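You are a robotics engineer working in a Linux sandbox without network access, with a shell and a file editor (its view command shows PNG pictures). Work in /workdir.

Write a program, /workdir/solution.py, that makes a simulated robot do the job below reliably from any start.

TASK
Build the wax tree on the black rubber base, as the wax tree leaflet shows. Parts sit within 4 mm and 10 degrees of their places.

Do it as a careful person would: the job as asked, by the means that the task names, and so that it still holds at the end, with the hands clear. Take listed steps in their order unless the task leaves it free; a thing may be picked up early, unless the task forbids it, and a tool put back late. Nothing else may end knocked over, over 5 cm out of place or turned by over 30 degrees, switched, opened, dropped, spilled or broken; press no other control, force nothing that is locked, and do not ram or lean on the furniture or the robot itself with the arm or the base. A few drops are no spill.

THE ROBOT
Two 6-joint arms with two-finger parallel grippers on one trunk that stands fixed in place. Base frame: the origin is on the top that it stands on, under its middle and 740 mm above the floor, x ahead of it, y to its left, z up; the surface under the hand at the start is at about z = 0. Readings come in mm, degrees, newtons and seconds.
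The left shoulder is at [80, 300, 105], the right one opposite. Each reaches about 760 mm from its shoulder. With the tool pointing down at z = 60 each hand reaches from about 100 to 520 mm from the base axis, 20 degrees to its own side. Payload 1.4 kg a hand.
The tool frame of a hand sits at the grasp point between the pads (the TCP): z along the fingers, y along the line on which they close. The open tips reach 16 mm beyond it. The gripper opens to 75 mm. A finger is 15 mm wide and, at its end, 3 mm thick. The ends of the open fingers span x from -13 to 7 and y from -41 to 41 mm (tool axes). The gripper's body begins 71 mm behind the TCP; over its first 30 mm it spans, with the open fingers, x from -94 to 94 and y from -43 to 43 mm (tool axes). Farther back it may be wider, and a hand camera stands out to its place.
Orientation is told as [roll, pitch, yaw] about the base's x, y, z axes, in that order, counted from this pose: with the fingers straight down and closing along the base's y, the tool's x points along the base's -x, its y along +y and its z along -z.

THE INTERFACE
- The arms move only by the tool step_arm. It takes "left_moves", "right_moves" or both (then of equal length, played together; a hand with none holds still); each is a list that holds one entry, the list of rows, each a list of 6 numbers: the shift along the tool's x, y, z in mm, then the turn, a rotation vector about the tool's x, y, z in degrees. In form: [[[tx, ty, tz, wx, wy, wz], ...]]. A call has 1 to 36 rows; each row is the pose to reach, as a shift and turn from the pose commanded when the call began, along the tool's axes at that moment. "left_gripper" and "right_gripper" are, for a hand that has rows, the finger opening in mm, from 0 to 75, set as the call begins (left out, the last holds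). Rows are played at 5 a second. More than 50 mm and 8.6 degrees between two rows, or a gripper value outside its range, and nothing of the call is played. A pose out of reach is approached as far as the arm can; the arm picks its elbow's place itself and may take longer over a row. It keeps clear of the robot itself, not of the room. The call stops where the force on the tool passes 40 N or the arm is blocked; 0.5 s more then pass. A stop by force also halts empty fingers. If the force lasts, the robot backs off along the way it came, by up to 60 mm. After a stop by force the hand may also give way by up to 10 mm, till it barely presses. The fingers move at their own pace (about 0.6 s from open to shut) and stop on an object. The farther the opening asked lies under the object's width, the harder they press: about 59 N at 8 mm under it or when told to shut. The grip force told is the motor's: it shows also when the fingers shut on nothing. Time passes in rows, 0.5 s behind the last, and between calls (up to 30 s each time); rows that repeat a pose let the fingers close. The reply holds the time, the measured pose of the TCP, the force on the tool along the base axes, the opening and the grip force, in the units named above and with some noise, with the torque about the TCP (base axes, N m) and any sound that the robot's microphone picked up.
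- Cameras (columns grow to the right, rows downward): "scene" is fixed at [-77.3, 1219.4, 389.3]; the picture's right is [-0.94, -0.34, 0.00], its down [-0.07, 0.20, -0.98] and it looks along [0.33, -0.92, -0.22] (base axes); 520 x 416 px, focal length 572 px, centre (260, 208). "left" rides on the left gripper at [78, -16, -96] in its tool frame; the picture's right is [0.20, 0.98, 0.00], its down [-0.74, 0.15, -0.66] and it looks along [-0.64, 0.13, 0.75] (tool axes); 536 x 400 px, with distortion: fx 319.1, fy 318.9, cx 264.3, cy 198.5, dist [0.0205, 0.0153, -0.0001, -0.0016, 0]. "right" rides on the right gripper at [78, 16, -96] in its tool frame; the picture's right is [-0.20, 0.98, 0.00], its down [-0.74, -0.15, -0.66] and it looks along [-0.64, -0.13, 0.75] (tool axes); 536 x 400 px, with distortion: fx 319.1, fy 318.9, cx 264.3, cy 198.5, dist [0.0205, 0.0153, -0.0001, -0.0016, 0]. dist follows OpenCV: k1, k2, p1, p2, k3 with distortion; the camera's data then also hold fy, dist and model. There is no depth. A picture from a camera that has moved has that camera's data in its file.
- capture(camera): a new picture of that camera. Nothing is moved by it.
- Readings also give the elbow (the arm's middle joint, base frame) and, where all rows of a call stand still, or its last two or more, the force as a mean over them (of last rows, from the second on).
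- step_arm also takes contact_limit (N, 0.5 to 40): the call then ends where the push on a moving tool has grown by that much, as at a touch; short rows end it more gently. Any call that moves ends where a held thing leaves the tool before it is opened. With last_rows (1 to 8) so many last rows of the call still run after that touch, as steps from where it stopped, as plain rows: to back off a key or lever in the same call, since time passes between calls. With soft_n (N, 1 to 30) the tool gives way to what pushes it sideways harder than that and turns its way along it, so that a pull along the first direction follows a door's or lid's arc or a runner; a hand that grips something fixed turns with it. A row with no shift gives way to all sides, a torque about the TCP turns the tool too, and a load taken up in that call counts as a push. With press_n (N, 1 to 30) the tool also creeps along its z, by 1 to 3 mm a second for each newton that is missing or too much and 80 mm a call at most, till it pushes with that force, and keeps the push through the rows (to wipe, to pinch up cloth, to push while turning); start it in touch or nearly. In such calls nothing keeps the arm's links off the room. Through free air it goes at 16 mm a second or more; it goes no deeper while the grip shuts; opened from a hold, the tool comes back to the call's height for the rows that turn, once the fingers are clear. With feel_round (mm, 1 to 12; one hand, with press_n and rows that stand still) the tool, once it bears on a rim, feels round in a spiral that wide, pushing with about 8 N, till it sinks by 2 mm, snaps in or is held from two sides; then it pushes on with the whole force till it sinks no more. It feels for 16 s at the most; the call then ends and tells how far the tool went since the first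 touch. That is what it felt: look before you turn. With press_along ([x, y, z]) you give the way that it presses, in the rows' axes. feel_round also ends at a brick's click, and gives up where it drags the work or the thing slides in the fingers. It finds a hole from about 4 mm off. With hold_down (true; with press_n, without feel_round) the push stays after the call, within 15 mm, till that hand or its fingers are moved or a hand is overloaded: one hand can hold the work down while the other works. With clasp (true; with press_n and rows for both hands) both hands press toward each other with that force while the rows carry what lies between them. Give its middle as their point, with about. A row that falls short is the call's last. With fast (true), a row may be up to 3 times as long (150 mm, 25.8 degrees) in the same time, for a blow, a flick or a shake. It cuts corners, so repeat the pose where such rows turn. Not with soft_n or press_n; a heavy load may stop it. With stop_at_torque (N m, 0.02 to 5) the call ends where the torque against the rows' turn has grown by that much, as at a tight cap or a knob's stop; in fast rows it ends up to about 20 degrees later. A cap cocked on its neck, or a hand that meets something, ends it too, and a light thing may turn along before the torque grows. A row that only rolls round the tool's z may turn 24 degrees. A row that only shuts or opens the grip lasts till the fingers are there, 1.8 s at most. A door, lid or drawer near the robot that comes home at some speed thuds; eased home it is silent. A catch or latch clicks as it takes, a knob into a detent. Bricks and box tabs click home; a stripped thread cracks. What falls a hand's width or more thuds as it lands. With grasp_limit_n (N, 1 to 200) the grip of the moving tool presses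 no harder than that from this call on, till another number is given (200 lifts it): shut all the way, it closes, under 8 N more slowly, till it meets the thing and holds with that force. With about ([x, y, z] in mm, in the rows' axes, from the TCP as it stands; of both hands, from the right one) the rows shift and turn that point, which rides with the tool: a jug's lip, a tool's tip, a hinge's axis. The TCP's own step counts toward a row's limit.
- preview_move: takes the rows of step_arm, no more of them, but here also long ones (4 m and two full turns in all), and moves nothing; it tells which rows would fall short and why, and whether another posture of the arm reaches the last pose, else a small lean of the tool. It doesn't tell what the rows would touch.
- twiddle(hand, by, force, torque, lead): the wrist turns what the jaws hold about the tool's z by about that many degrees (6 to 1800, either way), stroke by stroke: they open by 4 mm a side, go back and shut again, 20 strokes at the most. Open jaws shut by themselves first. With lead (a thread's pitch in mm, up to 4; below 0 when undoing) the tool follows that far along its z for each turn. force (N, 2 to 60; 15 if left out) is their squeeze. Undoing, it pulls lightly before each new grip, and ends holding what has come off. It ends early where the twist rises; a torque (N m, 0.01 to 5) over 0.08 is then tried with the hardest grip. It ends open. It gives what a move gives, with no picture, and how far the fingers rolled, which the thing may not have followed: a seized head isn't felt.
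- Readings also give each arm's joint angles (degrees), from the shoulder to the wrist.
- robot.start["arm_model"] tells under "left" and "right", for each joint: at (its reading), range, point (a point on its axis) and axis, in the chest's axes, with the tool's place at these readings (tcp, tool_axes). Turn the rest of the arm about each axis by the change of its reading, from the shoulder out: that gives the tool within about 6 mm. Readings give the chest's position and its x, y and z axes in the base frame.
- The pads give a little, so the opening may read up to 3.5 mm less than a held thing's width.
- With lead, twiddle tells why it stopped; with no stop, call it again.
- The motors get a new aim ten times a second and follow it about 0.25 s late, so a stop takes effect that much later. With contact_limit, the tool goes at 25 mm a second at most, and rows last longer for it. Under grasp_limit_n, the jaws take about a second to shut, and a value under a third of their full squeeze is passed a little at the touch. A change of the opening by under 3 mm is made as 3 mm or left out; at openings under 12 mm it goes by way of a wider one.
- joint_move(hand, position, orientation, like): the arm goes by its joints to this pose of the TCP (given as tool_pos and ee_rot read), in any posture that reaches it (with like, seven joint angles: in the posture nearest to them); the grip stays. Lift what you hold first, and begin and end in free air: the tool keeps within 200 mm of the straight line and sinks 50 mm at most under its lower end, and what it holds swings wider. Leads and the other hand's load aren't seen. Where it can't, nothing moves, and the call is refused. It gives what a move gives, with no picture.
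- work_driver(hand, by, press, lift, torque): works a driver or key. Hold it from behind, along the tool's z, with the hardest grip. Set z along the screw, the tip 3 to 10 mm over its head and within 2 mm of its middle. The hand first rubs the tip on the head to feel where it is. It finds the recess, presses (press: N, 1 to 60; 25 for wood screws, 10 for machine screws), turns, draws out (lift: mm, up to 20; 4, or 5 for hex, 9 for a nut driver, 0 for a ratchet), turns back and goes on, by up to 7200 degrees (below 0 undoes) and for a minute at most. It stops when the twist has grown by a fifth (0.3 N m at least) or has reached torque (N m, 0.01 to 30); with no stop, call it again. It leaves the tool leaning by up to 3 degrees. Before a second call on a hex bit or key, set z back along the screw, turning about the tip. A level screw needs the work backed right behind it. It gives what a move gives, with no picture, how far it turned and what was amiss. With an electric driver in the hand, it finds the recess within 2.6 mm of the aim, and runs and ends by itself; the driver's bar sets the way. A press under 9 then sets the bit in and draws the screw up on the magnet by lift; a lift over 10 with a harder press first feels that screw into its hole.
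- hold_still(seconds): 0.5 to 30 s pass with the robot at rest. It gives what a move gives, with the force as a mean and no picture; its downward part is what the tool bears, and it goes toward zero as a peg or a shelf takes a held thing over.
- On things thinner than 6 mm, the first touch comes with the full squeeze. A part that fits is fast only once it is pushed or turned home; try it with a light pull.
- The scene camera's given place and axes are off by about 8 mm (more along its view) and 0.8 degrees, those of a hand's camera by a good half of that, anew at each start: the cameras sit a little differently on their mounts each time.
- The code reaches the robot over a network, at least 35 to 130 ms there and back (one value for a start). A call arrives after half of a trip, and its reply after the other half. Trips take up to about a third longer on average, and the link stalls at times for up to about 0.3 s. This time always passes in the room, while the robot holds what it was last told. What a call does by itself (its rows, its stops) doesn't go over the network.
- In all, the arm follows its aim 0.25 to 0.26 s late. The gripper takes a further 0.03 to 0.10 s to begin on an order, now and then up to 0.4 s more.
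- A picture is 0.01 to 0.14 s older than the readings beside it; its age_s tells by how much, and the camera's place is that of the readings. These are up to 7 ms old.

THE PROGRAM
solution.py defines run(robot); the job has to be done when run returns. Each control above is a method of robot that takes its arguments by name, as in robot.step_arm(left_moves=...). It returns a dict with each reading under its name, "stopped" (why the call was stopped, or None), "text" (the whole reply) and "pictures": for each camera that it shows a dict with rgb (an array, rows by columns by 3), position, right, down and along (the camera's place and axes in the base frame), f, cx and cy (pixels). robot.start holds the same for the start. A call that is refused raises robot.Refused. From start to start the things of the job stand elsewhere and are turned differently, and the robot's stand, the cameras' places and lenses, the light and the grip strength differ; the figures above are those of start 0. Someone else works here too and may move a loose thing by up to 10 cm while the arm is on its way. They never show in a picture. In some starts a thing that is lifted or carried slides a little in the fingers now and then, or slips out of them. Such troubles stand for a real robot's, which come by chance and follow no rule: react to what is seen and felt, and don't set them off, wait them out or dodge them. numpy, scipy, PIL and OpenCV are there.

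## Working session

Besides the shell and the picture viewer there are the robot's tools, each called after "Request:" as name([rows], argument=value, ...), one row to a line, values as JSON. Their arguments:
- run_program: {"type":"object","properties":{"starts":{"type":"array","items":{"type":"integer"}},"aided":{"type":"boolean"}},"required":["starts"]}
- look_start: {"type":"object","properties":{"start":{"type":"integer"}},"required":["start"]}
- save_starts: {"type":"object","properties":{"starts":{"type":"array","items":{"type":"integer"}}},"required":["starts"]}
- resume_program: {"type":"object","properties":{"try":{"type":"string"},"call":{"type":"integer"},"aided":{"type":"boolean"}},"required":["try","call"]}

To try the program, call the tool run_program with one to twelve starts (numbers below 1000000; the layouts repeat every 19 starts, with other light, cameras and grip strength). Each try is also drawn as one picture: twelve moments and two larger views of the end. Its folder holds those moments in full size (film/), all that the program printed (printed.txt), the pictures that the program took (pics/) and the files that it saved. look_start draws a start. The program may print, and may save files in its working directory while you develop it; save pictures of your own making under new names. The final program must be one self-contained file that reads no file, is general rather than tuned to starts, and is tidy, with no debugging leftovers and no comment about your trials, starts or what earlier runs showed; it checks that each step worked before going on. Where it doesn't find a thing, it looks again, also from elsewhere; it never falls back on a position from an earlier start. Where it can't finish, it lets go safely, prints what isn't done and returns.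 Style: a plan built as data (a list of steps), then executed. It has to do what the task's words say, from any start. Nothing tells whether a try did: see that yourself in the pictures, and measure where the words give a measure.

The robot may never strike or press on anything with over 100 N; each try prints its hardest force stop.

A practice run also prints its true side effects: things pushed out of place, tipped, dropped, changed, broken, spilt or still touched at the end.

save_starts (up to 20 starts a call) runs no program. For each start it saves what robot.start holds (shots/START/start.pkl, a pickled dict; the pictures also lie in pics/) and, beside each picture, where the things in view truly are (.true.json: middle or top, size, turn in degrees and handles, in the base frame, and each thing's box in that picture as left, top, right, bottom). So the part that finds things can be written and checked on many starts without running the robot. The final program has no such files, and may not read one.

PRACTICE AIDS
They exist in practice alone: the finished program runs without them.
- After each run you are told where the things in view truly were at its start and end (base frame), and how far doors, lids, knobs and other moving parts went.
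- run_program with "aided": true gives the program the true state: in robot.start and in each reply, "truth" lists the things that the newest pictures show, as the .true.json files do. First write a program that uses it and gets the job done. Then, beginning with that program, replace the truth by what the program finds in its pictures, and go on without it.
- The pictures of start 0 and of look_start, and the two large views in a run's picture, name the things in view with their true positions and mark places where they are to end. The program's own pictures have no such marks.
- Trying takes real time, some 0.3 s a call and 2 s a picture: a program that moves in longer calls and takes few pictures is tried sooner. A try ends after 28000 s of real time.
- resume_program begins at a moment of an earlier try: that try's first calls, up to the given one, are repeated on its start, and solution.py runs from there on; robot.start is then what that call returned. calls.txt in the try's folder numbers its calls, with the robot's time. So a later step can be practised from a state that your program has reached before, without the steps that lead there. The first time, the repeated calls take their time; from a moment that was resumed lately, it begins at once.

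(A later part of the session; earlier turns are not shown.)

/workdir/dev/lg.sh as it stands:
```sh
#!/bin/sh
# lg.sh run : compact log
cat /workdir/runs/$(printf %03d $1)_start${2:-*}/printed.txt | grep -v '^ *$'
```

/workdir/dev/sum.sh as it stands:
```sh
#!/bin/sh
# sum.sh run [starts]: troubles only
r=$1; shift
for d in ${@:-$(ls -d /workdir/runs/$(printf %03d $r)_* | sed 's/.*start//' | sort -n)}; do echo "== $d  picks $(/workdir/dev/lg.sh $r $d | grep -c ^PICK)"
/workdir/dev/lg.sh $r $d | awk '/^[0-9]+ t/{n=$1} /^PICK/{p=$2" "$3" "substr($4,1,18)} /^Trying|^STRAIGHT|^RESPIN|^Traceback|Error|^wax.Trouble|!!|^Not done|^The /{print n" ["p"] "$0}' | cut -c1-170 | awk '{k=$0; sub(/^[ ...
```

Request:
run_program(starts=[18,28,38,21,22,23,24,27,20,25,26,30], aided=true)

```text
start 18: the program ran to its end; ended at 1111 s after 953 calls; force stops 0; side effects: none; picture: runs/024_start18/film.png
truly, at the start (base frame, mm): rubber sprue base middle [381.0, -15.0, 13.0], turned 25.0 degrees; wax sprue button middle [220.0, -135.0, 21.0], turned -86.0 degrees; wax ring pattern middle [280.0, -227.0, 24.0], turned -84.0 degrees; wax ring pattern middle [326.0, -222.0, 24.0], turned -84.0 degrees; wax ring pattern middle [372.0, -217.0, 24.0], turned -84.0 degrees; wax ring pattern middle [418.0, -212.0, 24.0], turned -84.0 degrees; wax ring pattern middle [463.0, -207.0, 24.0], turned -84.0 degrees; wax runner wheel middle [382.0, 280.0, 29.0], turned -87.0 degrees; wax crescent pattern middle [275.0, -177.0, 20.0], turned -84.0 degrees; wax crescent pattern middle [321.0, -172.0, 20.0], turned -84.0 degrees; wax crescent pattern middle [366.0, -167.0, 20.0], turned -84.0 degrees; wax crescent pattern middle [412.0, -162.0, 20.0], turned -84.0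 degrees; wax crescent pattern middle [458.0, -157.0, 20.0], turned -84.0 degrees; wax runner wheel middle [550.0, 281.0, 29.0], turned 168.0 degrees; wax drop pattern middle [283.0, 117.0, 24.0], turned -86.0 degrees; wax drop pattern middle [329.0, 119.0, 24.0], turned -86.0 degrees
truly, at the end (base frame, mm): rubber sprue base middle [381.0, -15.0, 13.0], turned 25.0 degrees; wax sprue button middle [380.0, -15.0, 28.0], turned -48.0 degrees; wax runner wheel middle [379.0, -18.0, 112.0], turned -42.0 degrees; wax ring pattern middle [410.0, -10.0, 60.0], turned -77.0 degrees; wax ring pattern middle [359.0, -38.0, 60.0], turned 138.0 degrees; wax ring pattern middle [395.0, -43.0, 60.0], turned -147.0 degrees; wax runner wheel middle [381.0, -12.0, 66.0], turned 173.0 degrees; wax crescent pattern middle [411.0, -9.0, 102.0], turned -77.0 degrees; wax crescent pattern middle [396.0, -42.0, 102.0], turned -150.0 degrees; wax runner wheel middle [383.0, -15.0, 158.0], turned 100.0 degrees; wax drop pattern middle [395.0, -43.0, 151.0], turned -148.0 degrees; wax drop pattern middle [412.0, -12.0, 151.0], turned -79.0 degrees; wax drop pattern middle [360.0, -39.0, 151.0], turned -45.0 degrees; wax drop pattern middle [386.0, 16.0, 151.0], turned -9.0 degrees; wax star pattern middle [380.0, -15.0, 199.0], turned 134.0 degrees; pronged bar middle [350.0, -374.0, 9.0], turned 0.0 degrees

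start 28: the program ran to its end; ended at 1561 s after 1072 calls; force stops 0; side effects: none; picture: runs/024_start28/film.png
truly, at the start (base frame, mm): rubber sprue base middle [349.0, 256.0, 13.0], turned 74.0 degrees; wax sprue button middle [271.0, 239.0, 9.0], turned -104.0 degrees; wax runner wheel middle [137.0, 475.0, 29.0], turned 146.0 degrees; wax ring pattern middle [317.0, 60.0, 24.0], turned -90.0 degrees; wax ring pattern middle [363.0, 61.0, 24.0], turned -90.0 degrees; wax ring pattern middle [409.0, 61.0, 24.0], turned -90.0 degrees; wax ring pattern middle [455.0, 61.0, 24.0], turned -90.0 degrees; wax runner wheel middle [250.0, 499.0, 29.0], turned -46.0 degrees; wax crescent pattern middle [271.0, 110.0, 20.0], turned -90.0 degrees; wax crescent pattern middle [317.0, 110.0, 20.0], turned -90.0 degrees; wax crescent pattern middle [363.0, 111.0, 20.0], turned -90.0 degrees; wax crescent pattern middle [409.0, 111.0, 20.0], turned -90.0 degrees; wax crescent pattern middle [455.0, 111.0, 20.0], turned -90.0 degrees; wax runner wheel middle [413.0, 585.0, 29.0], turned 151.0 degrees; wax drop pattern middle [248.0, 388.0, 24.0], turned -83.0 degrees; wax drop pattern middle [294.0, 393.0, 24.0], turned -83.0 degrees
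truly, at the end (base frame, mm): rubber sprue base middle [349.0, 256.0, 13.0], turned 74.0 degrees; wax sprue button middle [349.0, 256.0, 28.0], turned -51.0 degrees; wax runner wheel middle [351.0, 258.0, 112.0], turned 135.0 degrees; wax ring pattern middle [346.0, 226.0, 60.0], turned -5.0 degrees; wax ring pattern middle [371.0, 278.0, 60.0], turned -47.0 degrees; wax ring pattern middle [335.0, 284.0, 60.0], turned 23.0 degrees; wax ring pattern middle [318.0, 251.0, 60.0], turned -87.0 degrees; wax runner wheel middle [348.0, 253.0, 66.0], turned -9.0 degrees; wax crescent pattern middle [371.0, 276.0, 102.0], turned -50.0 degrees; wax crescent pattern middle [335.0, 284.0, 102.0], turned 27.0 degrees; wax crescent pattern middle [376.0, 242.0, 102.0], turned -119.0 degrees; wax crescent pattern middle [318.0, 251.0, 102.0], turned -81.0 degrees; wax crescent pattern middle [344.0, 226.0, 102.0], turned -8.0 degrees; wax runner wheel middle [351.0, 258.0, 158.0], turned 135.0 degrees; wax drop pattern middle [376.0, 241.0, 151.0], turned -114.0 degrees; wax drop pattern middle [335.0, 283.0, 151.0], turned 26.0 degrees

start 38: the program ran to its end; ended at 1032 s after 866 calls; force stops 0; side effects: none; picture: runs/024_start38/film.png
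truly, at the start (base frame, mm): rubber sprue base middle [385.0, 41.0, 13.0], turned 142.0 degrees; wax sprue button middle [147.0, 178.0, 21.0], turned -57.0 degrees; wax runner wheel middle [281.0, 267.0, 29.0], turned -57.0 degrees; wax ring pattern middle [338.0, -177.0, 24.0], turned -96.0 degrees; wax ring pattern middle [384.0, -181.0, 24.0], turned -96.0 degrees; wax ring pattern middle [430.0, -186.0, 24.0], turned -96.0 degrees; wax ring pattern middle [475.0, -190.0, 24.0], turned -96.0 degrees; wax runner wheel middle [416.0, 433.0, 29.0], turned -86.0 degrees; wax crescent pattern middle [297.0, -122.0, 20.0], turned -96.0 degrees; wax crescent pattern middle [343.0, -127.0, 20.0], turned -96.0 degrees; wax crescent pattern middle [389.0, -132.0, 20.0], turned -96.0 degrees; wax crescent pattern middle [435.0, -136.0, 20.0], turned -96.0 degrees; wax crescent pattern middle [480.0, -141.0, 20.0], turned -96.0 degrees; wax runner wheel middle [419.0, 335.0, 29.0], turned -81.0 degrees; wax drop pattern middle [244.0, 166.0, 24.0], turned -87.0 degrees; wax drop pattern middle [290.0, 169.0, 24.0], turned -87.0 degrees
truly, at the end (base frame, mm): rubber sprue base middle [385.0, 41.0, 13.0], turned 142.0 degrees; wax sprue button middle [385.0, 41.0, 28.0], turned 2.0 degrees; wax runner wheel middle [384.0, 38.0, 66.0], turned -11.0 degrees; wax ring pattern middle [409.0, 61.0, 60.0], turned -42.0 degrees; wax ring pattern middle [370.0, 70.0, 60.0], turned -154.0 degrees; wax ring pattern middle [410.0, 27.0, 60.0], turned -119.0 degrees; wax ring pattern middle [377.0, 11.0, 60.0], turned 170.0 degrees; wax ring pattern middle [353.0, 35.0, 60.0], turned -87.0 degrees; wax runner wheel middle [383.0, 43.0, 158.0], turned -155.0 degrees; wax crescent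 pattern middle [405.0, 62.0, 102.0], turned -48.0 degrees; wax crescent pattern middle [370.0, 69.0, 102.0], turned -154.0 degrees; wax crescent pattern middle [412.0, 27.0, 102.0], turned -117.0 degrees; wax crescent pattern middle [381.0, 11.0, 102.0], turned 171.0 degrees; wax crescent pattern middle [354.0, 38.0, 102.0], turned -80.0 degrees; wax runner wheel middle [383.0, 44.0, 112.0], turned -153.0 degrees; wax drop pattern middle [380.0, 9.0, 151.0], turned -13.0 degrees

start 21: the program ran to its end; ended at 671 s after 519 calls; force stops 0; side effects: none; picture: runs/024_start21/film.png
truly, at the start (base frame, mm): rubber sprue base middle [375.0, 365.0, 13.0], turned 49.0 degrees; wax sprue button middle [103.0, 146.0, 21.0], turned 23.0 degrees; wax runner wheel middle [120.0, 492.0, 29.0], turned 6.0 degrees; wax ring pattern middle [282.0, 132.0, 24.0], turned -83.0 degrees; wax ring pattern middle [327.0, 137.0, 24.0], turned -83.0 degrees; wax ring pattern middle [373.0, 143.0, 24.0], turned -83.0 degrees; wax ring pattern middle [419.0, 148.0, 24.0], turned -83.0 degrees; wax ring pattern middle [464.0, 153.0, 24.0], turned -83.0 degrees; wax runner wheel middle [295.0, 592.0, 29.0], turned -88.0 degrees; wax crescent pattern middle [276.0, 182.0, 20.0], turned -83.0 degrees; wax crescent pattern middle [322.0, 187.0, 20.0], turned -83.0 degrees; wax crescent pattern middle [367.0, 192.0, 20.0], turned -83.0 degrees; wax crescent pattern middle [413.0, 198.0, 20.0], turned -83.0 degrees; wax crescent pattern middle [459.0, 203.0, 20.0], turned -83.0 degrees; wax runner wheel middle [416.0, 628.0, 29.0], turned -83.0 degrees; wax drop pattern middle [283.0, 492.0, 24.0], turned -90.0 degrees
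truly, at the end (base frame, mm): rubber sprue base middle [375.0, 365.0, 13.0], turned 49.0 degrees; wax sprue button middle [375.0, 365.0, 28.0], turned 37.0 degrees; wax runner wheel middle [374.0, 362.0, 66.0], turned -24.0 degrees; wax ring pattern middle [401.0, 381.0, 60.0], turned -61.0 degrees; wax ring pattern middle [398.0, 344.0, 60.0], turned 47.0 degrees; wax ring pattern middle [369.0, 395.0, 60.0], turned 13.0 degrees; wax ring pattern middle [344.0, 368.0, 60.0], turned 86.0 degrees; wax ring pattern middle [360.0, 337.0, 60.0], turned -19.0 degrees; wax runner wheel middle [372.0, 365.0, 112.0], turned -95.0 degrees; wax crescent pattern middle [276.0, 181.0, 20.0], turned -83.0 degrees; wax crescent pattern middle [322.0, 187.0, 20.0], turned -83.0 degrees; wax crescent pattern middle [367.0, 192.0, 20.0], turned -83.0 degrees; wax crescent pattern middle [413.0, 198.0, 20.0], turned -83.0 degrees; wax crescent pattern middle [459.0, 203.0, 20.0], turned -83.0 degrees; wax runner wheel middle [416.0, 628.0, 29.0], turned -83.0 degrees; wax drop pattern middle [283.0, 492.0, 24.0], turned -90.0 degrees

start 22: the program ran to its end; ended at 1144 s after 913 calls; force stops 0; side effects: none; picture: runs/024_start22/film.png
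truly, at the start (base frame, mm): rubber sprue base middle [374.0, -38.0, 13.0], turned -166.0 degrees; wax sprue button middle [156.0, -22.0, 21.0], turned -140.0 degrees; wax runner wheel middle [168.0, 272.0, 29.0], turned -138.0 degrees; wax ring pattern middle [209.0, -282.0, 24.0], turned -82.0 degrees; wax ring pattern middle [254.0, -275.0, 24.0], turned -82.0 degrees; wax ring pattern middle [300.0, -269.0, 24.0], turned -82.0 degrees; wax ring pattern middle [345.0, -262.0, 24.0], turned -82.0 degrees; wax ring pattern middle [391.0, -255.0, 24.0], turned -82.0 degrees; wax runner wheel middle [371.0, 263.0, 29.0], turned 75.0 degrees; wax crescent pattern middle [201.0, -233.0, 20.0], turned -82.0 degrees; wax crescent pattern middle [247.0, -226.0, 20.0], turned -82.0 degrees; wax crescent pattern middle [292.0, -219.0, 20.0], turned -82.0 degrees; wax crescent pattern middle [338.0, -212.0, 20.0], turned -82.0 degrees; wax crescent pattern middle [383.0, -206.0, 20.0], turned -82.0 degrees; wax runner wheel middle [535.0, 275.0, 29.0], turned -109.0 degrees; wax drop pattern middle [260.0, 85.0, 24.0], turned -92.0 degrees
truly, at the end (base frame, mm): rubber sprue base middle [375.0, -37.0, 13.0], turned -166.0 degrees; wax runner wheel middle [375.0, -35.0, 158.0], turned 170.0 degrees; wax ring pattern middle [347.0, -22.0, 60.0], turned -120.0 degrees; wax ring pattern middle [352.0, -58.0, 60.0], turned 133.0 degrees; wax ring pattern middle [387.0, -66.0, 60.0], turned 29.0 degrees; wax runner wheel middle [377.0, -37.0, 66.0], turned 97.0 degrees; wax crescent pattern middle [348.0, -23.0, 102.0], turned -118.0 degrees; wax crescent pattern middle [405.0, -34.0, 102.0], turned 97.0 degrees; wax crescent pattern middle [352.0, -57.0, 102.0],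 turned 135.0 degrees; wax crescent pattern middle [380.0, -7.0, 102.0], turned 168.0 degrees; wax crescent pattern middle [387.0, -66.0, 102.0], turned -152.0 degrees; wax runner wheel middle [371.0, -36.0, 112.0], turned -120.0 degrees; wax drop pattern middle [389.0, -64.0, 151.0], turned -151.0 degrees; wax drop pattern middle [405.0, -32.0, 151.0], turned -87.0 degrees; wax drop pattern middle [347.0, -22.0, 151.0], turned -118.0 degrees; wax drop pattern middle [352.0, -59.0, 151.0], turned -46.0 degrees

start 23: the program ran to its end; ended at 2896 s after 1660 calls; force stops 0; side effects: none; picture: runs/024_start23/film.png
truly, at the start (base frame, mm): rubber sprue base middle [373.0, 230.0, 13.0], turned 76.0 degrees; wax sprue button middle [322.0, 585.0, 21.0], turned 32.0 degrees; wax runner wheel middle [32.0, 469.0, 29.0], turned -107.0 degrees; wax ring pattern middle [247.0, 29.0, 24.0], turned -82.0 degrees; wax ring pattern middle [293.0, 35.0, 24.0], turned -82.0 degrees; wax ring pattern middle [339.0, 42.0, 24.0], turned -82.0 degrees; wax ring pattern middle [384.0, 48.0, 24.0], turned -82.0 degrees; wax ring pattern middle [430.0, 54.0, 24.0], turned -82.0 degrees; wax runner wheel middle [312.0, 513.0, 29.0], turned -99.0 degrees; wax crescent pattern middle [241.0, 79.0, 20.0], turned -82.0 degrees; wax crescent pattern middle [286.0, 85.0, 20.0], turned -82.0 degrees; wax crescent pattern middle [332.0, 91.0, 20.0], turned -82.0 degrees; wax crescent pattern middle [377.0, 97.0, 20.0], turned -82.0 degrees; wax crescent pattern middle [423.0, 104.0, 20.0], turned -82.0 degrees; wax runner wheel middle [449.0, 561.0, 29.0], turned 12.0 degrees; wax drop pattern middle [165.0, 403.0, 24.0], turned -100.0 degrees
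truly, at the end (base frame, mm): rubber sprue base middle [373.0, 230.0, 13.0], turned 76.0 degrees; wax runner wheel middle [375.0, 229.0, 158.0], turned 56.0 degrees; wax ring pattern middle [398.0, 213.0, 60.0], turned 59.0 degrees; wax ring pattern middle [397.0, 250.0, 60.0], turned -52.0 degrees; wax ring pattern middle [365.0, 201.0, 60.0], turned -15.0 degrees; wax ring pattern middle [342.0, 229.0, 60.0], turned -89.0 degrees; wax ring pattern middle [360.0, 260.0, 60.0], turned 16.0 degrees; wax runner wheel middle [371.0, 233.0, 66.0], turned -159.0 degrees; wax crescent pattern middle [396.0, 250.0, 102.0], turned -51.0 degrees; wax crescent pattern middle [365.0, 201.0, 102.0], turned -15.0 degrees; wax crescent pattern middle [360.0, 260.0, 102.0], turned 18.0 degrees; wax crescent pattern middle [398.0, 214.0, 102.0], turned -123.0 degrees; wax crescent pattern middle [341.0, 229.0, 102.0], turned -86.0 degrees; wax runner wheel middle [372.0, 228.0, 112.0], turned -15.0 degrees; wax drop pattern middle [398.0, 215.0, 151.0], turned -125.0 degrees; wax drop pattern middle [364.0, 260.0, 151.0], turned -161.0 degrees

start 24: the program ran to its end; ended at 1114 s after 920 calls; force stops 0; side effects: none; picture: runs/024_start24/film.png
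truly, at the start (base frame, mm): rubber sprue base middle [339.0, -26.0, 13.0], turned 97.0 degrees; wax sprue button middle [128.0, -169.0, 21.0], turned 70.0 degrees; wax runner wheel middle [152.0, 191.0, 29.0], turned 18.0 degrees; wax ring pattern middle [257.0, -242.0, 24.0], turned -90.0 degrees; wax ring pattern middle [303.0, -242.0, 24.0], turned -90.0 degrees; wax ring pattern middle [349.0, -242.0, 24.0], turned -90.0 degrees; wax ring pattern middle [395.0, -242.0, 24.0], turned -90.0 degrees; wax ring pattern middle [441.0, -243.0, 24.0], turned -90.0 degrees; wax runner wheel middle [285.0, 278.0, 29.0], turned -67.0 degrees; wax crescent pattern middle [258.0, -192.0, 20.0], turned -90.0 degrees; wax crescent pattern middle [304.0, -192.0, 20.0], turned -90.0 degrees; wax crescent pattern middle [350.0, -192.0, 20.0], turned -90.0 degrees; wax crescent pattern middle [396.0, -192.0, 20.0], turned -90.0 degrees; wax crescent pattern middle [442.0, -193.0, 20.0], turned -90.0 degrees; wax runner wheel middle [489.0, 296.0, 29.0], turned -104.0 degrees; wax drop pattern middle [249.0, 126.0, 24.0], turned -89.0 degrees
truly, at the end (base frame, mm): rubber sprue base middle [339.0, -26.0, 13.0], turned 97.0 degrees; wax runner wheel middle [337.0, -29.0, 158.0], turned -37.0 degrees; wax ring pattern middle [320.0, -51.0, 60.0], turned 144.0 degrees; wax ring pattern middle [310.0, -16.0, 60.0], turned -109.0 degrees; wax runner wheel middle [337.0, -29.0, 66.0], turned -37.0 degrees; wax crescent pattern middle [340.0, 4.0, 102.0], turned 176.0 degrees; wax crescent pattern middle [368.0, -19.0, 102.0], turned -74.0 degrees; wax crescent pattern middle [319.0, -51.0, 102.0], turned 139.0 degrees; wax crescent pattern middle [355.0, -53.0, 102.0],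 turned -147.0 degrees; wax crescent pattern middle [310.0, -17.0, 102.0], turned -107.0 degrees; wax runner wheel middle [339.0, -24.0, 112.0], turned 177.0 degrees; wax drop pattern middle [356.0, -52.0, 151.0], turned -145.0 degrees; wax drop pattern middle [368.0, -17.0, 151.0], turned -71.0 degrees; wax drop pattern middle [320.0, -51.0, 151.0], turned -34.0 degrees; wax drop pattern middle [310.0, -18.0, 151.0], turned -106.0 degrees; wax drop pattern middle [341.0, 3.0, 151.0], turned -5.0 degrees

start 27: the program ran to its end; ended at 1491 s after 1043 calls; force stops 0; side effects: none; picture: runs/024_start27/film.png
truly, at the start (base frame, mm): rubber sprue base middle [377.0, 256.0, 13.0], turned 135.0 degrees; wax ring pattern middle [130.0, 64.0, 24.0], turned -101.0 degrees; wax ring pattern middle [175.0, 56.0, 24.0], turned -101.0 degrees; wax ring pattern middle [220.0, 48.0, 24.0], turned -101.0 degrees; wax ring pattern middle [265.0, 39.0, 24.0], turned -101.0 degrees; wax ring pattern middle [311.0, 31.0, 24.0], turned -101.0 degrees; wax runner wheel middle [140.0, 556.0, 29.0], turned -177.0 degrees; wax crescent pattern middle [139.0, 114.0, 20.0], turned -101.0 degrees; wax crescent pattern middle [184.0, 105.0, 20.0], turned -101.0 degrees; wax crescent pattern middle [229.0, 97.0, 20.0], turned -101.0 degrees; wax crescent pattern middle [275.0, 88.0, 20.0], turned -101.0 degrees; wax crescent pattern middle [320.0, 80.0, 20.0], turned -101.0 degrees; wax runner wheel middle [497.0, 541.0, 29.0], turned -14.0 degrees; wax drop pattern middle [352.0, 416.0, 24.0], turned -89.0 degrees; wax drop pattern middle [398.0, 417.0, 24.0], turned -89.0 degrees; wax drop pattern middle [444.0, 418.0, 24.0], turned -89.0 degrees
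truly, at the end (base frame, mm): rubber sprue base middle [377.0, 256.0, 13.0], turned 135.0 degrees; wax sprue button middle [377.0, 256.0, 28.0], turned 139.0 degrees; wax runner wheel middle [375.0, 259.0, 112.0], turned -146.0 degrees; wax ring pattern middle [347.0, 248.0, 60.0], turned -76.0 degrees; wax ring pattern middle [406.0, 246.0, 60.0], turned 65.0 degrees; wax ring pattern middle [376.0, 225.0, 60.0], turned -2.0 degrees; wax ring pattern middle [359.0, 280.0, 60.0], turned 35.0 degrees; wax runner wheel middle [380.0, 255.0, 66.0], turned 70.0 degrees; wax crescent pattern middle [347.0, 248.0, 102.0], turned -76.0 degrees; wax crescent pattern middle [406.0, 246.0, 102.0], turned 71.0 degrees; wax crescent pattern middle [396.0, 281.0, 102.0], turned -33.0 degrees; wax crescent pattern middle [376.0, 226.0, 102.0], turned -5.0 degrees; wax runner wheel middle [374.0, 256.0, 158.0], turned -76.0 degrees; wax drop pattern middle [346.0, 249.0, 151.0], turned 102.0 degrees; wax drop pattern middle [396.0, 282.0, 151.0], turned 139.0 degrees; wax drop pattern middle [405.0, 245.0, 151.0], turned -111.0 degrees

start 20: the program ran to its end; ended at 1073 s after 874 calls; force stops 0; side effects: none; picture: runs/024_start20/film.png
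truly, at the start (base frame, mm): rubber sprue base middle [365.0, 10.0, 13.0], turned -90.0 degrees; wax sprue button middle [408.0, 95.0, 21.0], turned 163.0 degrees; wax ring pattern middle [182.0, -194.0, 24.0], turned -82.0 degrees; wax ring pattern middle [228.0, -188.0, 24.0], turned -82.0 degrees; wax ring pattern middle [273.0, -182.0, 24.0], turned -82.0 degrees; wax ring pattern middle [319.0, -176.0, 24.0], turned -82.0 degrees; wax ring pattern middle [364.0, -170.0, 24.0], turned -82.0 degrees; wax crescent pattern middle [175.0, -145.0, 20.0], turned -82.0 degrees; wax crescent pattern middle [221.0, -138.0, 20.0], turned -82.0 degrees; wax crescent pattern middle [267.0, -132.0, 20.0], turned -82.0 degrees; wax crescent pattern middle [312.0, -126.0, 20.0], turned -82.0 degrees; wax crescent pattern middle [358.0, -120.0, 20.0], turned -82.0 degrees; wax runner wheel middle [327.0, 329.0, 29.0], turned 153.0 degrees; wax drop pattern middle [258.0, 176.0, 24.0], turned -94.0 degrees; wax drop pattern middle [304.0, 172.0, 24.0], turned -94.0 degrees; wax drop pattern middle [350.0, 169.0, 24.0], turned -94.0 degrees
truly, at the end (base frame, mm): rubber sprue base middle [365.0, 10.0, 13.0], turned -90.0 degrees; wax sprue button middle [365.0, 11.0, 28.0], turned 140.0 degrees; wax runner wheel middle [365.0, 13.0, 158.0], turned -176.0 degrees; wax ring pattern middle [334.0, 17.0, 60.0], turned -104.0 degrees; wax ring pattern middle [362.0, 41.0, 60.0], turned -175.0 degrees; wax ring pattern middle [391.0, 23.0, 60.0], turned -59.0 degrees; wax ring pattern middle [385.0, -13.0, 60.0], turned -138.0 degrees; wax ring pattern middle [349.0, -16.0, 60.0], turned 148.0 degrees; wax runner wheel middle [367.0, 8.0, 112.0], turned 43.0 degrees; wax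 crescent pattern middle [392.0, 25.0, 102.0], turned -60.0 degrees; wax crescent pattern middle [350.0, -16.0, 102.0], turned 151.0 degrees; wax crescent pattern middle [361.0, 41.0, 102.0], turned -170.0 degrees; wax crescent pattern middle [386.0, -12.0, 102.0], turned -140.0 degrees; wax runner wheel middle [367.0, 8.0, 66.0], turned 41.0 degrees; wax drop pattern middle [393.0, 21.0, 151.0], turned -68.0 degrees; wax drop pattern middle [386.0, -12.0, 151.0], turned -139.0 degrees

start 25: the program ran to its end; ended at 4194 s after 2365 calls; force stops 0; side effects: none; picture: runs/024_start25/film.png
truly, at the start (base frame, mm): rubber sprue base middle [356.0, 237.0, 13.0], turned -124.0 degrees; wax sprue button middle [228.0, 587.0, 21.0], turned -30.0 degrees; wax runner wheel middle [128.0, 481.0, 29.0], turned 130.0 degrees; wax ring pattern middle [170.0, 29.0, 24.0], turned -80.0 degrees; wax ring pattern middle [216.0, 37.0, 24.0], turned -80.0 degrees; wax ring pattern middle [261.0, 45.0, 24.0], turned -80.0 degrees; wax ring pattern middle [306.0, 53.0, 24.0], turned -80.0 degrees; wax ring pattern middle [352.0, 61.0, 24.0], turned -80.0 degrees; wax runner wheel middle [345.0, 567.0, 29.0], turned -156.0 degrees; wax crescent pattern middle [162.0, 79.0, 20.0], turned -80.0 degrees; wax crescent pattern middle [207.0, 87.0, 20.0], turned -80.0 degrees; wax crescent pattern middle [253.0, 94.0, 20.0], turned -80.0 degrees; wax crescent pattern middle [298.0, 102.0, 20.0], turned -80.0 degrees; wax crescent pattern middle [343.0, 110.0, 20.0], turned -80.0 degrees; wax runner wheel middle [476.0, 535.0, 29.0], turned -129.0 degrees; wax drop pattern middle [273.0, 380.0, 24.0], turned -93.0 degrees
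truly, at the end (base frame, mm): rubber sprue base middle [356.0, 237.0, 13.0], turned -124.0 degrees; wax runner wheel middle [356.0, 239.0, 66.0], turned 170.0 degrees; wax ring pattern middle [370.0, 207.0, 60.0], turned 30.0 degrees; wax ring pattern middle [386.0, 239.0, 60.0], turned -83.0 degrees; wax ring pattern middle [333.0, 213.0, 60.0], turned -45.0 degrees; wax ring pattern middle [330.0, 250.0, 60.0], turned 60.0 degrees; wax runner wheel middle [356.0, 239.0, 112.0], turned 169.0 degrees; wax crescent pattern middle [333.0, 216.0, 102.0], turned -47.0 degrees; wax crescent pattern middle [362.0, 268.0, 102.0], turned 2.0 degrees; wax crescent pattern middle [387.0, 241.0, 102.0], turned -87.0 degrees; wax crescent pattern middle [370.0, 207.0, 102.0], turned 26.0 degrees; wax crescent pattern middle [329.0, 252.0, 102.0], turned -118.0 degrees; wax runner wheel middle [356.0, 239.0, 158.0], turned 171.0 degrees; wax drop pattern middle [386.0, 240.0, 151.0], turned 97.0 degrees; wax drop pattern middle [335.0, 213.0, 151.0], turned 135.0 degrees; wax drop pattern middle [316.0, 338.0, 3.0], turned -94.0 degrees

start 26: the program ran to its end; ended at 1080 s after 899 calls; force stops 0; side effects: none; picture: runs/024_start26/film.png
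truly, at the start (base frame, mm): rubber sprue base middle [290.0, 70.0, 13.0], turned -90.0 degrees; wax sprue button middle [155.0, 200.0, 21.0], turned 169.0 degrees; wax runner wheel middle [215.0, 347.0, 29.0], turned 37.0 degrees; wax ring pattern middle [200.0, -142.0, 24.0], turned -72.0 degrees; wax ring pattern middle [244.0, -128.0, 24.0], turned -72.0 degrees; wax ring pattern middle [288.0, -114.0, 24.0], turned -72.0 degrees; wax ring pattern middle [331.0, -101.0, 24.0], turned -72.0 degrees; wax ring pattern middle [375.0, -87.0, 24.0], turned -72.0 degrees; wax runner wheel middle [400.0, 88.0, 29.0], turned -83.0 degrees; wax crescent pattern middle [185.0, -94.0, 20.0], turned -72.0 degrees; wax crescent pattern middle [229.0, -81.0, 20.0], turned -72.0 degrees; wax crescent pattern middle [273.0, -67.0, 20.0], turned -72.0 degrees; wax crescent pattern middle [316.0, -53.0, 20.0], turned -72.0 degrees; wax crescent pattern middle [360.0, -39.0, 20.0], turned -72.0 degrees; wax runner wheel middle [476.0, 370.0, 29.0], turned -112.0 degrees; wax drop pattern middle [217.0, 230.0, 24.0], turned -100.0 degrees
truly, at the end (base frame, mm): rubber sprue base middle [290.0, 70.0, 13.0], turned -90.0 degrees; wax runner wheel middle [293.0, 68.0, 66.0], turned 69.0 degrees; wax ring pattern middle [288.0, 38.0, 60.0], turned 177.0 degrees; wax ring pattern middle [260.0, 61.0, 60.0], turned -75.0 degrees; wax runner wheel middle [287.0, 69.0, 112.0], turned -76.0 degrees; wax crescent pattern middle [319.0, 57.0, 102.0], turned -113.0 degrees; wax crescent pattern middle [288.0, 38.0, 102.0], turned 174.0 degrees; wax crescent pattern middle [260.0, 62.0, 102.0], turned -76.0 degrees; wax runner wheel middle [289.0, 72.0, 158.0], turned -147.0 degrees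; wax drop pattern middle [310.0, 93.0, 151.0], turned -41.0 degrees; wax drop pattern middle [320.0, 56.0, 151.0], turned -112.0 degrees; wax drop pattern middle [288.0, 38.0, 151.0], turned -6.0 degrees; wax drop pattern middle [275.0, 94.0, 151.0], turned -145.0 degrees; wax drop pattern middle [262.0, 60.0, 151.0], turned -71.0 degrees; wax star pattern middle [290.0, 69.0, 199.0], turned -42.0 degrees; pronged bar middle [300.0, -330.0, 9.0], turned 0.0 degrees

start 30: the program ran to its end; ended at 1199 s after 905 calls; force stops 0; side effects: none; picture: runs/024_start30/film.png
truly, at the start (base frame, mm): rubber sprue base middle [334.0, -17.0, 13.0], turned 18.0 degrees; wax sprue button middle [122.0, -23.0, 21.0], turned -92.0 degrees; wax runner wheel middle [100.0, 132.0, 29.0], turned 34.0 degrees; wax ring pattern middle [208.0, -306.0, 24.0], turned -67.0 degrees; wax ring pattern middle [250.0, -288.0, 24.0], turned -67.0 degrees; wax ring pattern middle [293.0, -270.0, 24.0], turned -67.0 degrees; wax ring pattern middle [335.0, -253.0, 24.0], turned -67.0 degrees; wax ring pattern middle [378.0, -235.0, 24.0], turned -67.0 degrees; wax runner wheel middle [281.0, 264.0, 29.0], turned 96.0 degrees; wax crescent pattern middle [189.0, -260.0, 20.0], turned -67.0 degrees; wax crescent pattern middle [231.0, -242.0, 20.0], turned -67.0 degrees; wax crescent pattern middle [274.0, -224.0, 20.0], turned -67.0 degrees; wax crescent pattern middle [316.0, -207.0, 20.0], turned -67.0 degrees; wax crescent pattern middle [358.0, -189.0, 20.0], turned -67.0 degrees; wax runner wheel middle [407.0, 283.0, 29.0], turned 159.0 degrees; wax drop pattern middle [258.0, 100.0, 24.0], turned -90.0 degrees
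truly, at the end (base frame, mm): rubber sprue base middle [334.0, -17.0, 13.0], turned 18.0 degrees; wax runner wheel middle [334.0, -14.0, 158.0], turned -178.0 degrees; wax ring pattern middle [317.0, -43.0, 60.0], turned 148.0 degrees; wax ring pattern middle [332.0, 14.0, 60.0], turned 5.0 degrees; wax ring pattern middle [305.0, -7.0, 60.0], turned 73.0 degrees; wax runner wheel middle [336.0, -15.0, 66.0], turned 111.0 degrees; wax crescent pattern middle [331.0, 14.0, 102.0], turned 7.0 degrees; wax crescent pattern middle [354.0, -40.0, 102.0], turned 40.0 degrees; wax crescent pattern middle [364.0, -4.0, 102.0], turned 111.0 degrees; wax crescent pattern middle [317.0, -43.0, 102.0], turned -31.0 degrees; wax crescent pattern middle [304.0, -9.0, 102.0], turned 76.0 degrees; wax runner wheel middle [337.0, -16.0, 112.0], turned 113.0 degrees; wax drop pattern middle [353.0, -41.0, 151.0], turned -141.0 degrees; wax drop pattern middle [363.0, -6.0, 151.0], turned -72.0 degrees; wax drop pattern middle [318.0, -44.0, 151.0], turned -36.0 degrees; wax drop pattern middle [304.0, -6.0, 151.0], turned -102.0 degrees
```

```bash
cd /workdir/dev; sh sum.sh 24 18 20 21 22 24 26 27 28 30 38| grep -v 'joints allow' | cut -c1-220; OMP_NUM_THREADS=1 python3 judge.py 24
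```

```text
== 18  picks 22
349 [345 left wheel(202.2,232.2,] Trying again: the wheel is not where it should be.
829 [818 left drop(370.0,117.6,5] Trying again: the drop is not where it should be.
950 [905 left star(187.5,-193.0,] The wax tree stands as the leaflet shows it.
TREE bu +0/0 | wh -1/0 | ri -2/0 +1/0 +4/0 +2/0 -0/0 | wh +2/0 | cr -0/0 +1/0 +1/0 -3/0 -1/0 | wh -0/0 | dr -2/4 +3/0 +0/7 -0/5 +2/0 | st -2/0
== 20  picks 20
574 [535 right crescent(322.4,-12] RESPIN 576 crescent [-3.16 12.26  4.42]
872 [835 right star(371.6,-285.7,] The wax tree stands as the leaflet shows it.
TREE bu +0/0 | wh -0/0 | ri -1/0 -1/0 +1/0 +5/7 -0/0 | wh +2/0 | cr +5/8 +3/0 +1/0 -0/0 -3/0 | wh -1/0 | dr -2/4 -1/5 +0/7 -0/6 +0/5 | st +1/0
== 21  picks 38
447 [447 left crescent(455.2,197] Trying again: the right arm has no free way.
   x34
519 [505 left crescent(455.3,197] Not done: set the crescents into the second wheel.
519 [505 left crescent(455.3,197] Not done: set the third wheel on the second.
519 [505 left crescent(455.3,197] Not done: set the drops into the third wheel.
519 [505 left crescent(455.3,197] Not done: set the star on top.
TREE bu -0/0 | wh +3/0 | ri +4/8 -2/1 -1/0 +1/1 +2/0 | wh +0/1
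== 22  picks 21
488 [475 right crescent(244.0,-22]    !! 489 step_arm {'stopped': 'stopped in row 8 (right hand): the held thing left the tool; the commanded pose is now the measured one
488 [475 right crescent(244.0,-22] Trying again: the right arm was stopped: stopped in row 8 (right hand): the held thing left the tool; the commanded pose is now the mea
911 [869 right star(262.1,8.0,0.1] The wax tree stands as the leaflet shows it.
TREE bu -0/0 | wh +2/0 | ri +4/0 +1/0 -4/8 -1/0 +0/0 | wh -1/0 | cr +2/7 +3/1 -0/0 -0/0 +1/7 | wh +1/0 | dr +0/0 +2/6 -5/8 +0/7 +1/1 | st +3/0
== 24  picks 20
917 [870 right star(289.7,-313.9,] The wax tree stands as the leaflet shows it.
TREE bu +0/0 | wh -2/0 | ri +2/0 +2/0 -4/8 +0/0 +1/0 | wh -2/0 | cr +4/8 -2/0 +0/0 +1/0 -1/1 | wh +0/0 | dr +3/0 -1/0 +3/0 -4/8 +2/7 | st +1/0
== 26  picks 20
897 [855 left star(337.8,293.6,0] The wax tree stands as the leaflet shows it.
TREE bu +0/0 | wh +2/0 | ri +0/0 +2/0 -0/0 -0/0 +0/0 | wh -2/0 | cr -1/0 -0/0 -1/7 +1/0 +0/0 | wh -1/0 | dr -2/0 -0/4 -1/0 +3/4 +3/8 | st -3/1
== 27  picks 23
360 [309 left ring(172.3,55.2,5.] STRAIGHTEN 360 ring [ 0.52 -0.19  5.65 13.65]
390 [360 left ring(368.9,228.6,4] STRAIGHTENED 390 ring [ 0.27 -0.51  6.77  0.13]
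390 [360 left ring(368.9,228.6,4] STRAIGHTEN 390 ring [  0.43  -0.38   0.59 -11.93]
419 [390 left ring(340.4,250.6,4] STRAIGHTENED 419 ring [ 0.79 -0.26  6.76 -1.6 ]
419 [390 left ring(340.4,250.6,4] STRAIGHTEN 419 ring [ 0.22  0.15  6.37 -9.67]
444 [419 left ring(353.0,285.5,4] STRAIGHTENED 444 ring [ 0.58 -0.16  6.96  0.04]
1036 [986 left star(167.6,400.2,0] The wax tree stands as the leaflet shows it.
TREE bu +0/0 | wh -0/0 | ri +0/6 -2/0 -0/0 -5/0 -3/0 | wh +0/0 | cr -2/0 -3/0 +1/0 +5/0 -1/0 | wh -1/0 | dr -2/0 +1/0 +2/0 -1/7 +1/7 | st +1/0
== 28  picks 25
322 [282 left ring(271.4,64.6,5.] RESPIN 324 ring [ 4.65 -0.33  1.08]
381 [335 left ring(317.6,65.0,5.] STRAIGHTEN 381 ring [  0.61  -0.06   7.36 -17.26]
412 [381 left ring(333.2,288.5,4] STRAIGHTENED 412 ring [ 0.23 -0.51  5.   -0.32]
412 [381 left ring(333.2,288.5,4] STRAIGHTEN 412 ring [ 0.1  -0.06  0.17 22.64]
444 [412 left ring(317.2,256.6,4] STRAIGHTENED 444 ring [ 0.53 -0.42  4.75  1.06]
444 [412 left ring(317.2,256.6,4] STRAIGHTEN 444 ring [ 0.75 -0.21  6.76  8.81]
469 [444 left ring(369.1,284.6,4] STRAIGHTENED 469 ring [ 0.25 -2.72  1.72  1.19]
640 [599 left crescent(362.5,116] RESPIN 641 ring [  5.37  -0.81 -44.79]
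659 [644 left crescent(316.5,115] RESPIN 662 ring [-6.36 -0.2  45.49]
1067 [1024 left star(191.8,-0.9,0.] The wax tree stands as the leaflet shows it.
TREE bu -0/0 | wh -1/0 | ri +4/1 -2/0 -4/1 -6/1 +5/8 | wh -0/0 | cr +1/0 -1/0 -3/8 -0/0 -0/0 | wh -1/0 | dr -1/0 +3/0 +1/1 -0/1 +4/0 | st -0/0
== 30  picks 20
902 [857 right star(431.0,-57.3,0] The wax tree stands as the leaflet shows it.
TREE bu -0/0 | wh -2/0 | ri -1/1 -1/8 +2/0 -2/6 +2/0 | wh +2/0 | cr +0/0 -1/0 -1/7 +2/0 -0/0 | wh -2/0 | dr +1/0 +2/6 +5/8 +0/8 +2/0 | st +3/0
== 38  picks 20
864 [820 left star(347.7,343.3,-] The wax tree stands as the leaflet shows it.
TREE bu -0/0 | wh -2/0 | ri -0/0 +1/7 +0/0 -3/7 +0/0 | wh +2/0 | cr +0/7 -1/7 +1/0 -3/6 -1/0 | wh -0/1 | dr -0/0 -1/6 +1/3 +0/0 -1/0 | st +2/0
024_start18 wh2 +1/0 | wh3 -1/0 | ri +1/0 +4/0 +2/0 +0/0 -2/0 | cr -1/0 +0/0 +1/0 +1/0 -3/0 | dr +4/0 +0/5
024_start20 wh2 +2/0 | wh3 -1/0 | ri -1/0 +1/0 +8/7 +0/0 -1/0 | cr +0/0 -3/0 +5/8 +3/0 +1/0 | dr +1/7 +0/6
024_start21 wh2 +1/0 | ri +5/8 -1/0 -1/0 +1/0 +2/0 | cr 
024_start22 wh2 -1/0 | wh3 +1/0 | ri +0/0 +4/0 +2/0 -4/8 -1/0 | cr +3/7 +4/0 +1/0 +0/0 +2/7 | dr +3/8 -6/8
024_start23 wh2 +0/0 | wh3 -1/0 | ri -2/0 +0/0 +2/0 -1/0 -5/8 | cr +1/0 +0/0 +0/0 +0/0 -3/8 | dr -1/7
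024_start24 wh2 -2/0 | wh3 +0/0 | ri +1/0 +2/0 +2/0 -5/8 +0/0 | cr -2/0 +0/0 +1/0 -1/0 +4/8 | dr +0/0
024_start25 wh2 -1/0 | wh3 +1/0 | ri +1/7 +4/7 -1/8 +4/7 -2/7 | cr +0/7 +1/7 -4/8 +13/8 +1/7 | dr -2/7 -2/0
024_start26 wh2 -1/0 | wh3 +0/0 | ri +0/0 +0/0 +2/0 +0/0 +0/0 | cr +0/0 -2/0 -1/0 -2/8 +1/0 | dr -2/2
024_start27 wh2 +0/0 | wh3 -2/0 | ri -2/0 +0/0 -5/0 -4/0 +1/8 | cr -2/0 -3/0 +1/0 +5/0 -1/0 | dr -2/0 +1/0 -1/8 +0/4
024_start28 wh2 +0/0 | wh3 +0/0 | ri -6/0 +4/8 +4/0 -2/0 -4/0 | cr +0/0 +1/0 -2/0 -5/8 +0/0 | dr +3/1
024_start30 wh2 +2/0 | wh3 -1/0 | ri +1/0 -1/0 +1/7 +2/0 -2/8 | cr +0/0 -1/0 -2/7 +2/0 -1/0 | dr +1/0
024_start38 wh2 +2/0 | wh3 +0/0 | ri -4/8 +1/7 +0/7 +5/8 +1/4 | cr +1/7 +0/7 +0/1 -3/7 -1/0 | dr -2/8 +1/0
```

```bash
cd /workdir/dev; sh sum.sh 24 23 25| grep -v 'joints allow' | cut -c1-200
```

```text
== 23  picks 21
421 [415 left wheel(30.8,466.1,0] Trying again: the wheel is not where it should be.
856 [793 left drop(344.4,376.9,4] Trying again: the drop is not where it should be.
1400 [1255 left drop(253.3,390.8,5] Trying again: no way is seen to set the drops into the third wheel.
   x3
1656 [1611 left star(151.4,180.6,0] Not done: set the drops into the third wheel.
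TREE bu +0/0 | wh -1/0 | ri -2/0 +0/0 +2/0 -1/0 -4/7 | wh -0/0 | cr +0/0 +0/0 -0/0 -2/7 +1/0 | wh -1/0 | dr -1/0 -1/6 +2/0 -2/7 | st -1/0
== 25  picks 23
774 [719 left drop(398.1,367.3,5]    !! 775 step_arm {'heard': 'thud'}
781 [719 left drop(398.1,367.3,5] Trying again: the drop is not where it should be.
896 [886 left drop(307.2,373.5,5]    !! 897 step_arm {'stopped': 'stopped in row 9 (left hand): the held thing left the tool; the commanded pose is now the measured one',
896 [886 left drop(307.2,373.5,5] Trying again: the left arm was stopped: stopped in row 9 (left hand): the held thing left the tool; the commanded pose is now the measur
1156 [1001 left drop(352.9,370.1,5]    !! 1157 ['left hand out of reach, approached as far as the arm can: row 4 (row 4: the arm would meet the other arm; short by 15.0 m
1156 [1001 left drop(352.9,370.1,5] Trying again: the left arm fell short.
1235 [1001 left drop(352.9,370.1,5]    !! 1237 ['left hand out of reach, approached as far as the arm can: row 9 (row 9: the arm would meet the other arm; short by 13.0 m
1238 [1001 left drop(352.9,370.1,5]    !! 1239 ['left hand out of reach, approached as far as the arm can: row 1 (row 1: the arm would meet the other arm; short by 9.0 mm
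1238 [1001 left drop(352.9,370.1,5] Trying again: the left arm fell short.
1242 [1001 left drop(352.9,370.1,5] Trying again: the right arm has no free way.
   x2
1699 [1635 left drop(322.0,331.8,3] Trying again: the left hand does not come to rest at its goal.
   x3
2100 [1980 left drop(321.8,331.6,3] Trying again: no way is seen to set the drops into the third wheel.
   x3
2361 [2312 left star(317.9,457.2,0] Not done: set the crescents into the second wheel.
2361 [2312 left star(317.9,457.2,0] Not done: set the drops into the third wheel.
TREE bu -0/0 | wh -1/0 | ri +4/6 -1/6 +5/7 -2/6 +1/6 | wh -1/0 | cr -1/5 +1/7 -4/7 +14/8 +0/6 | wh +1/0 | dr -1/7 -1/1 -0/6 | st -1/0
```

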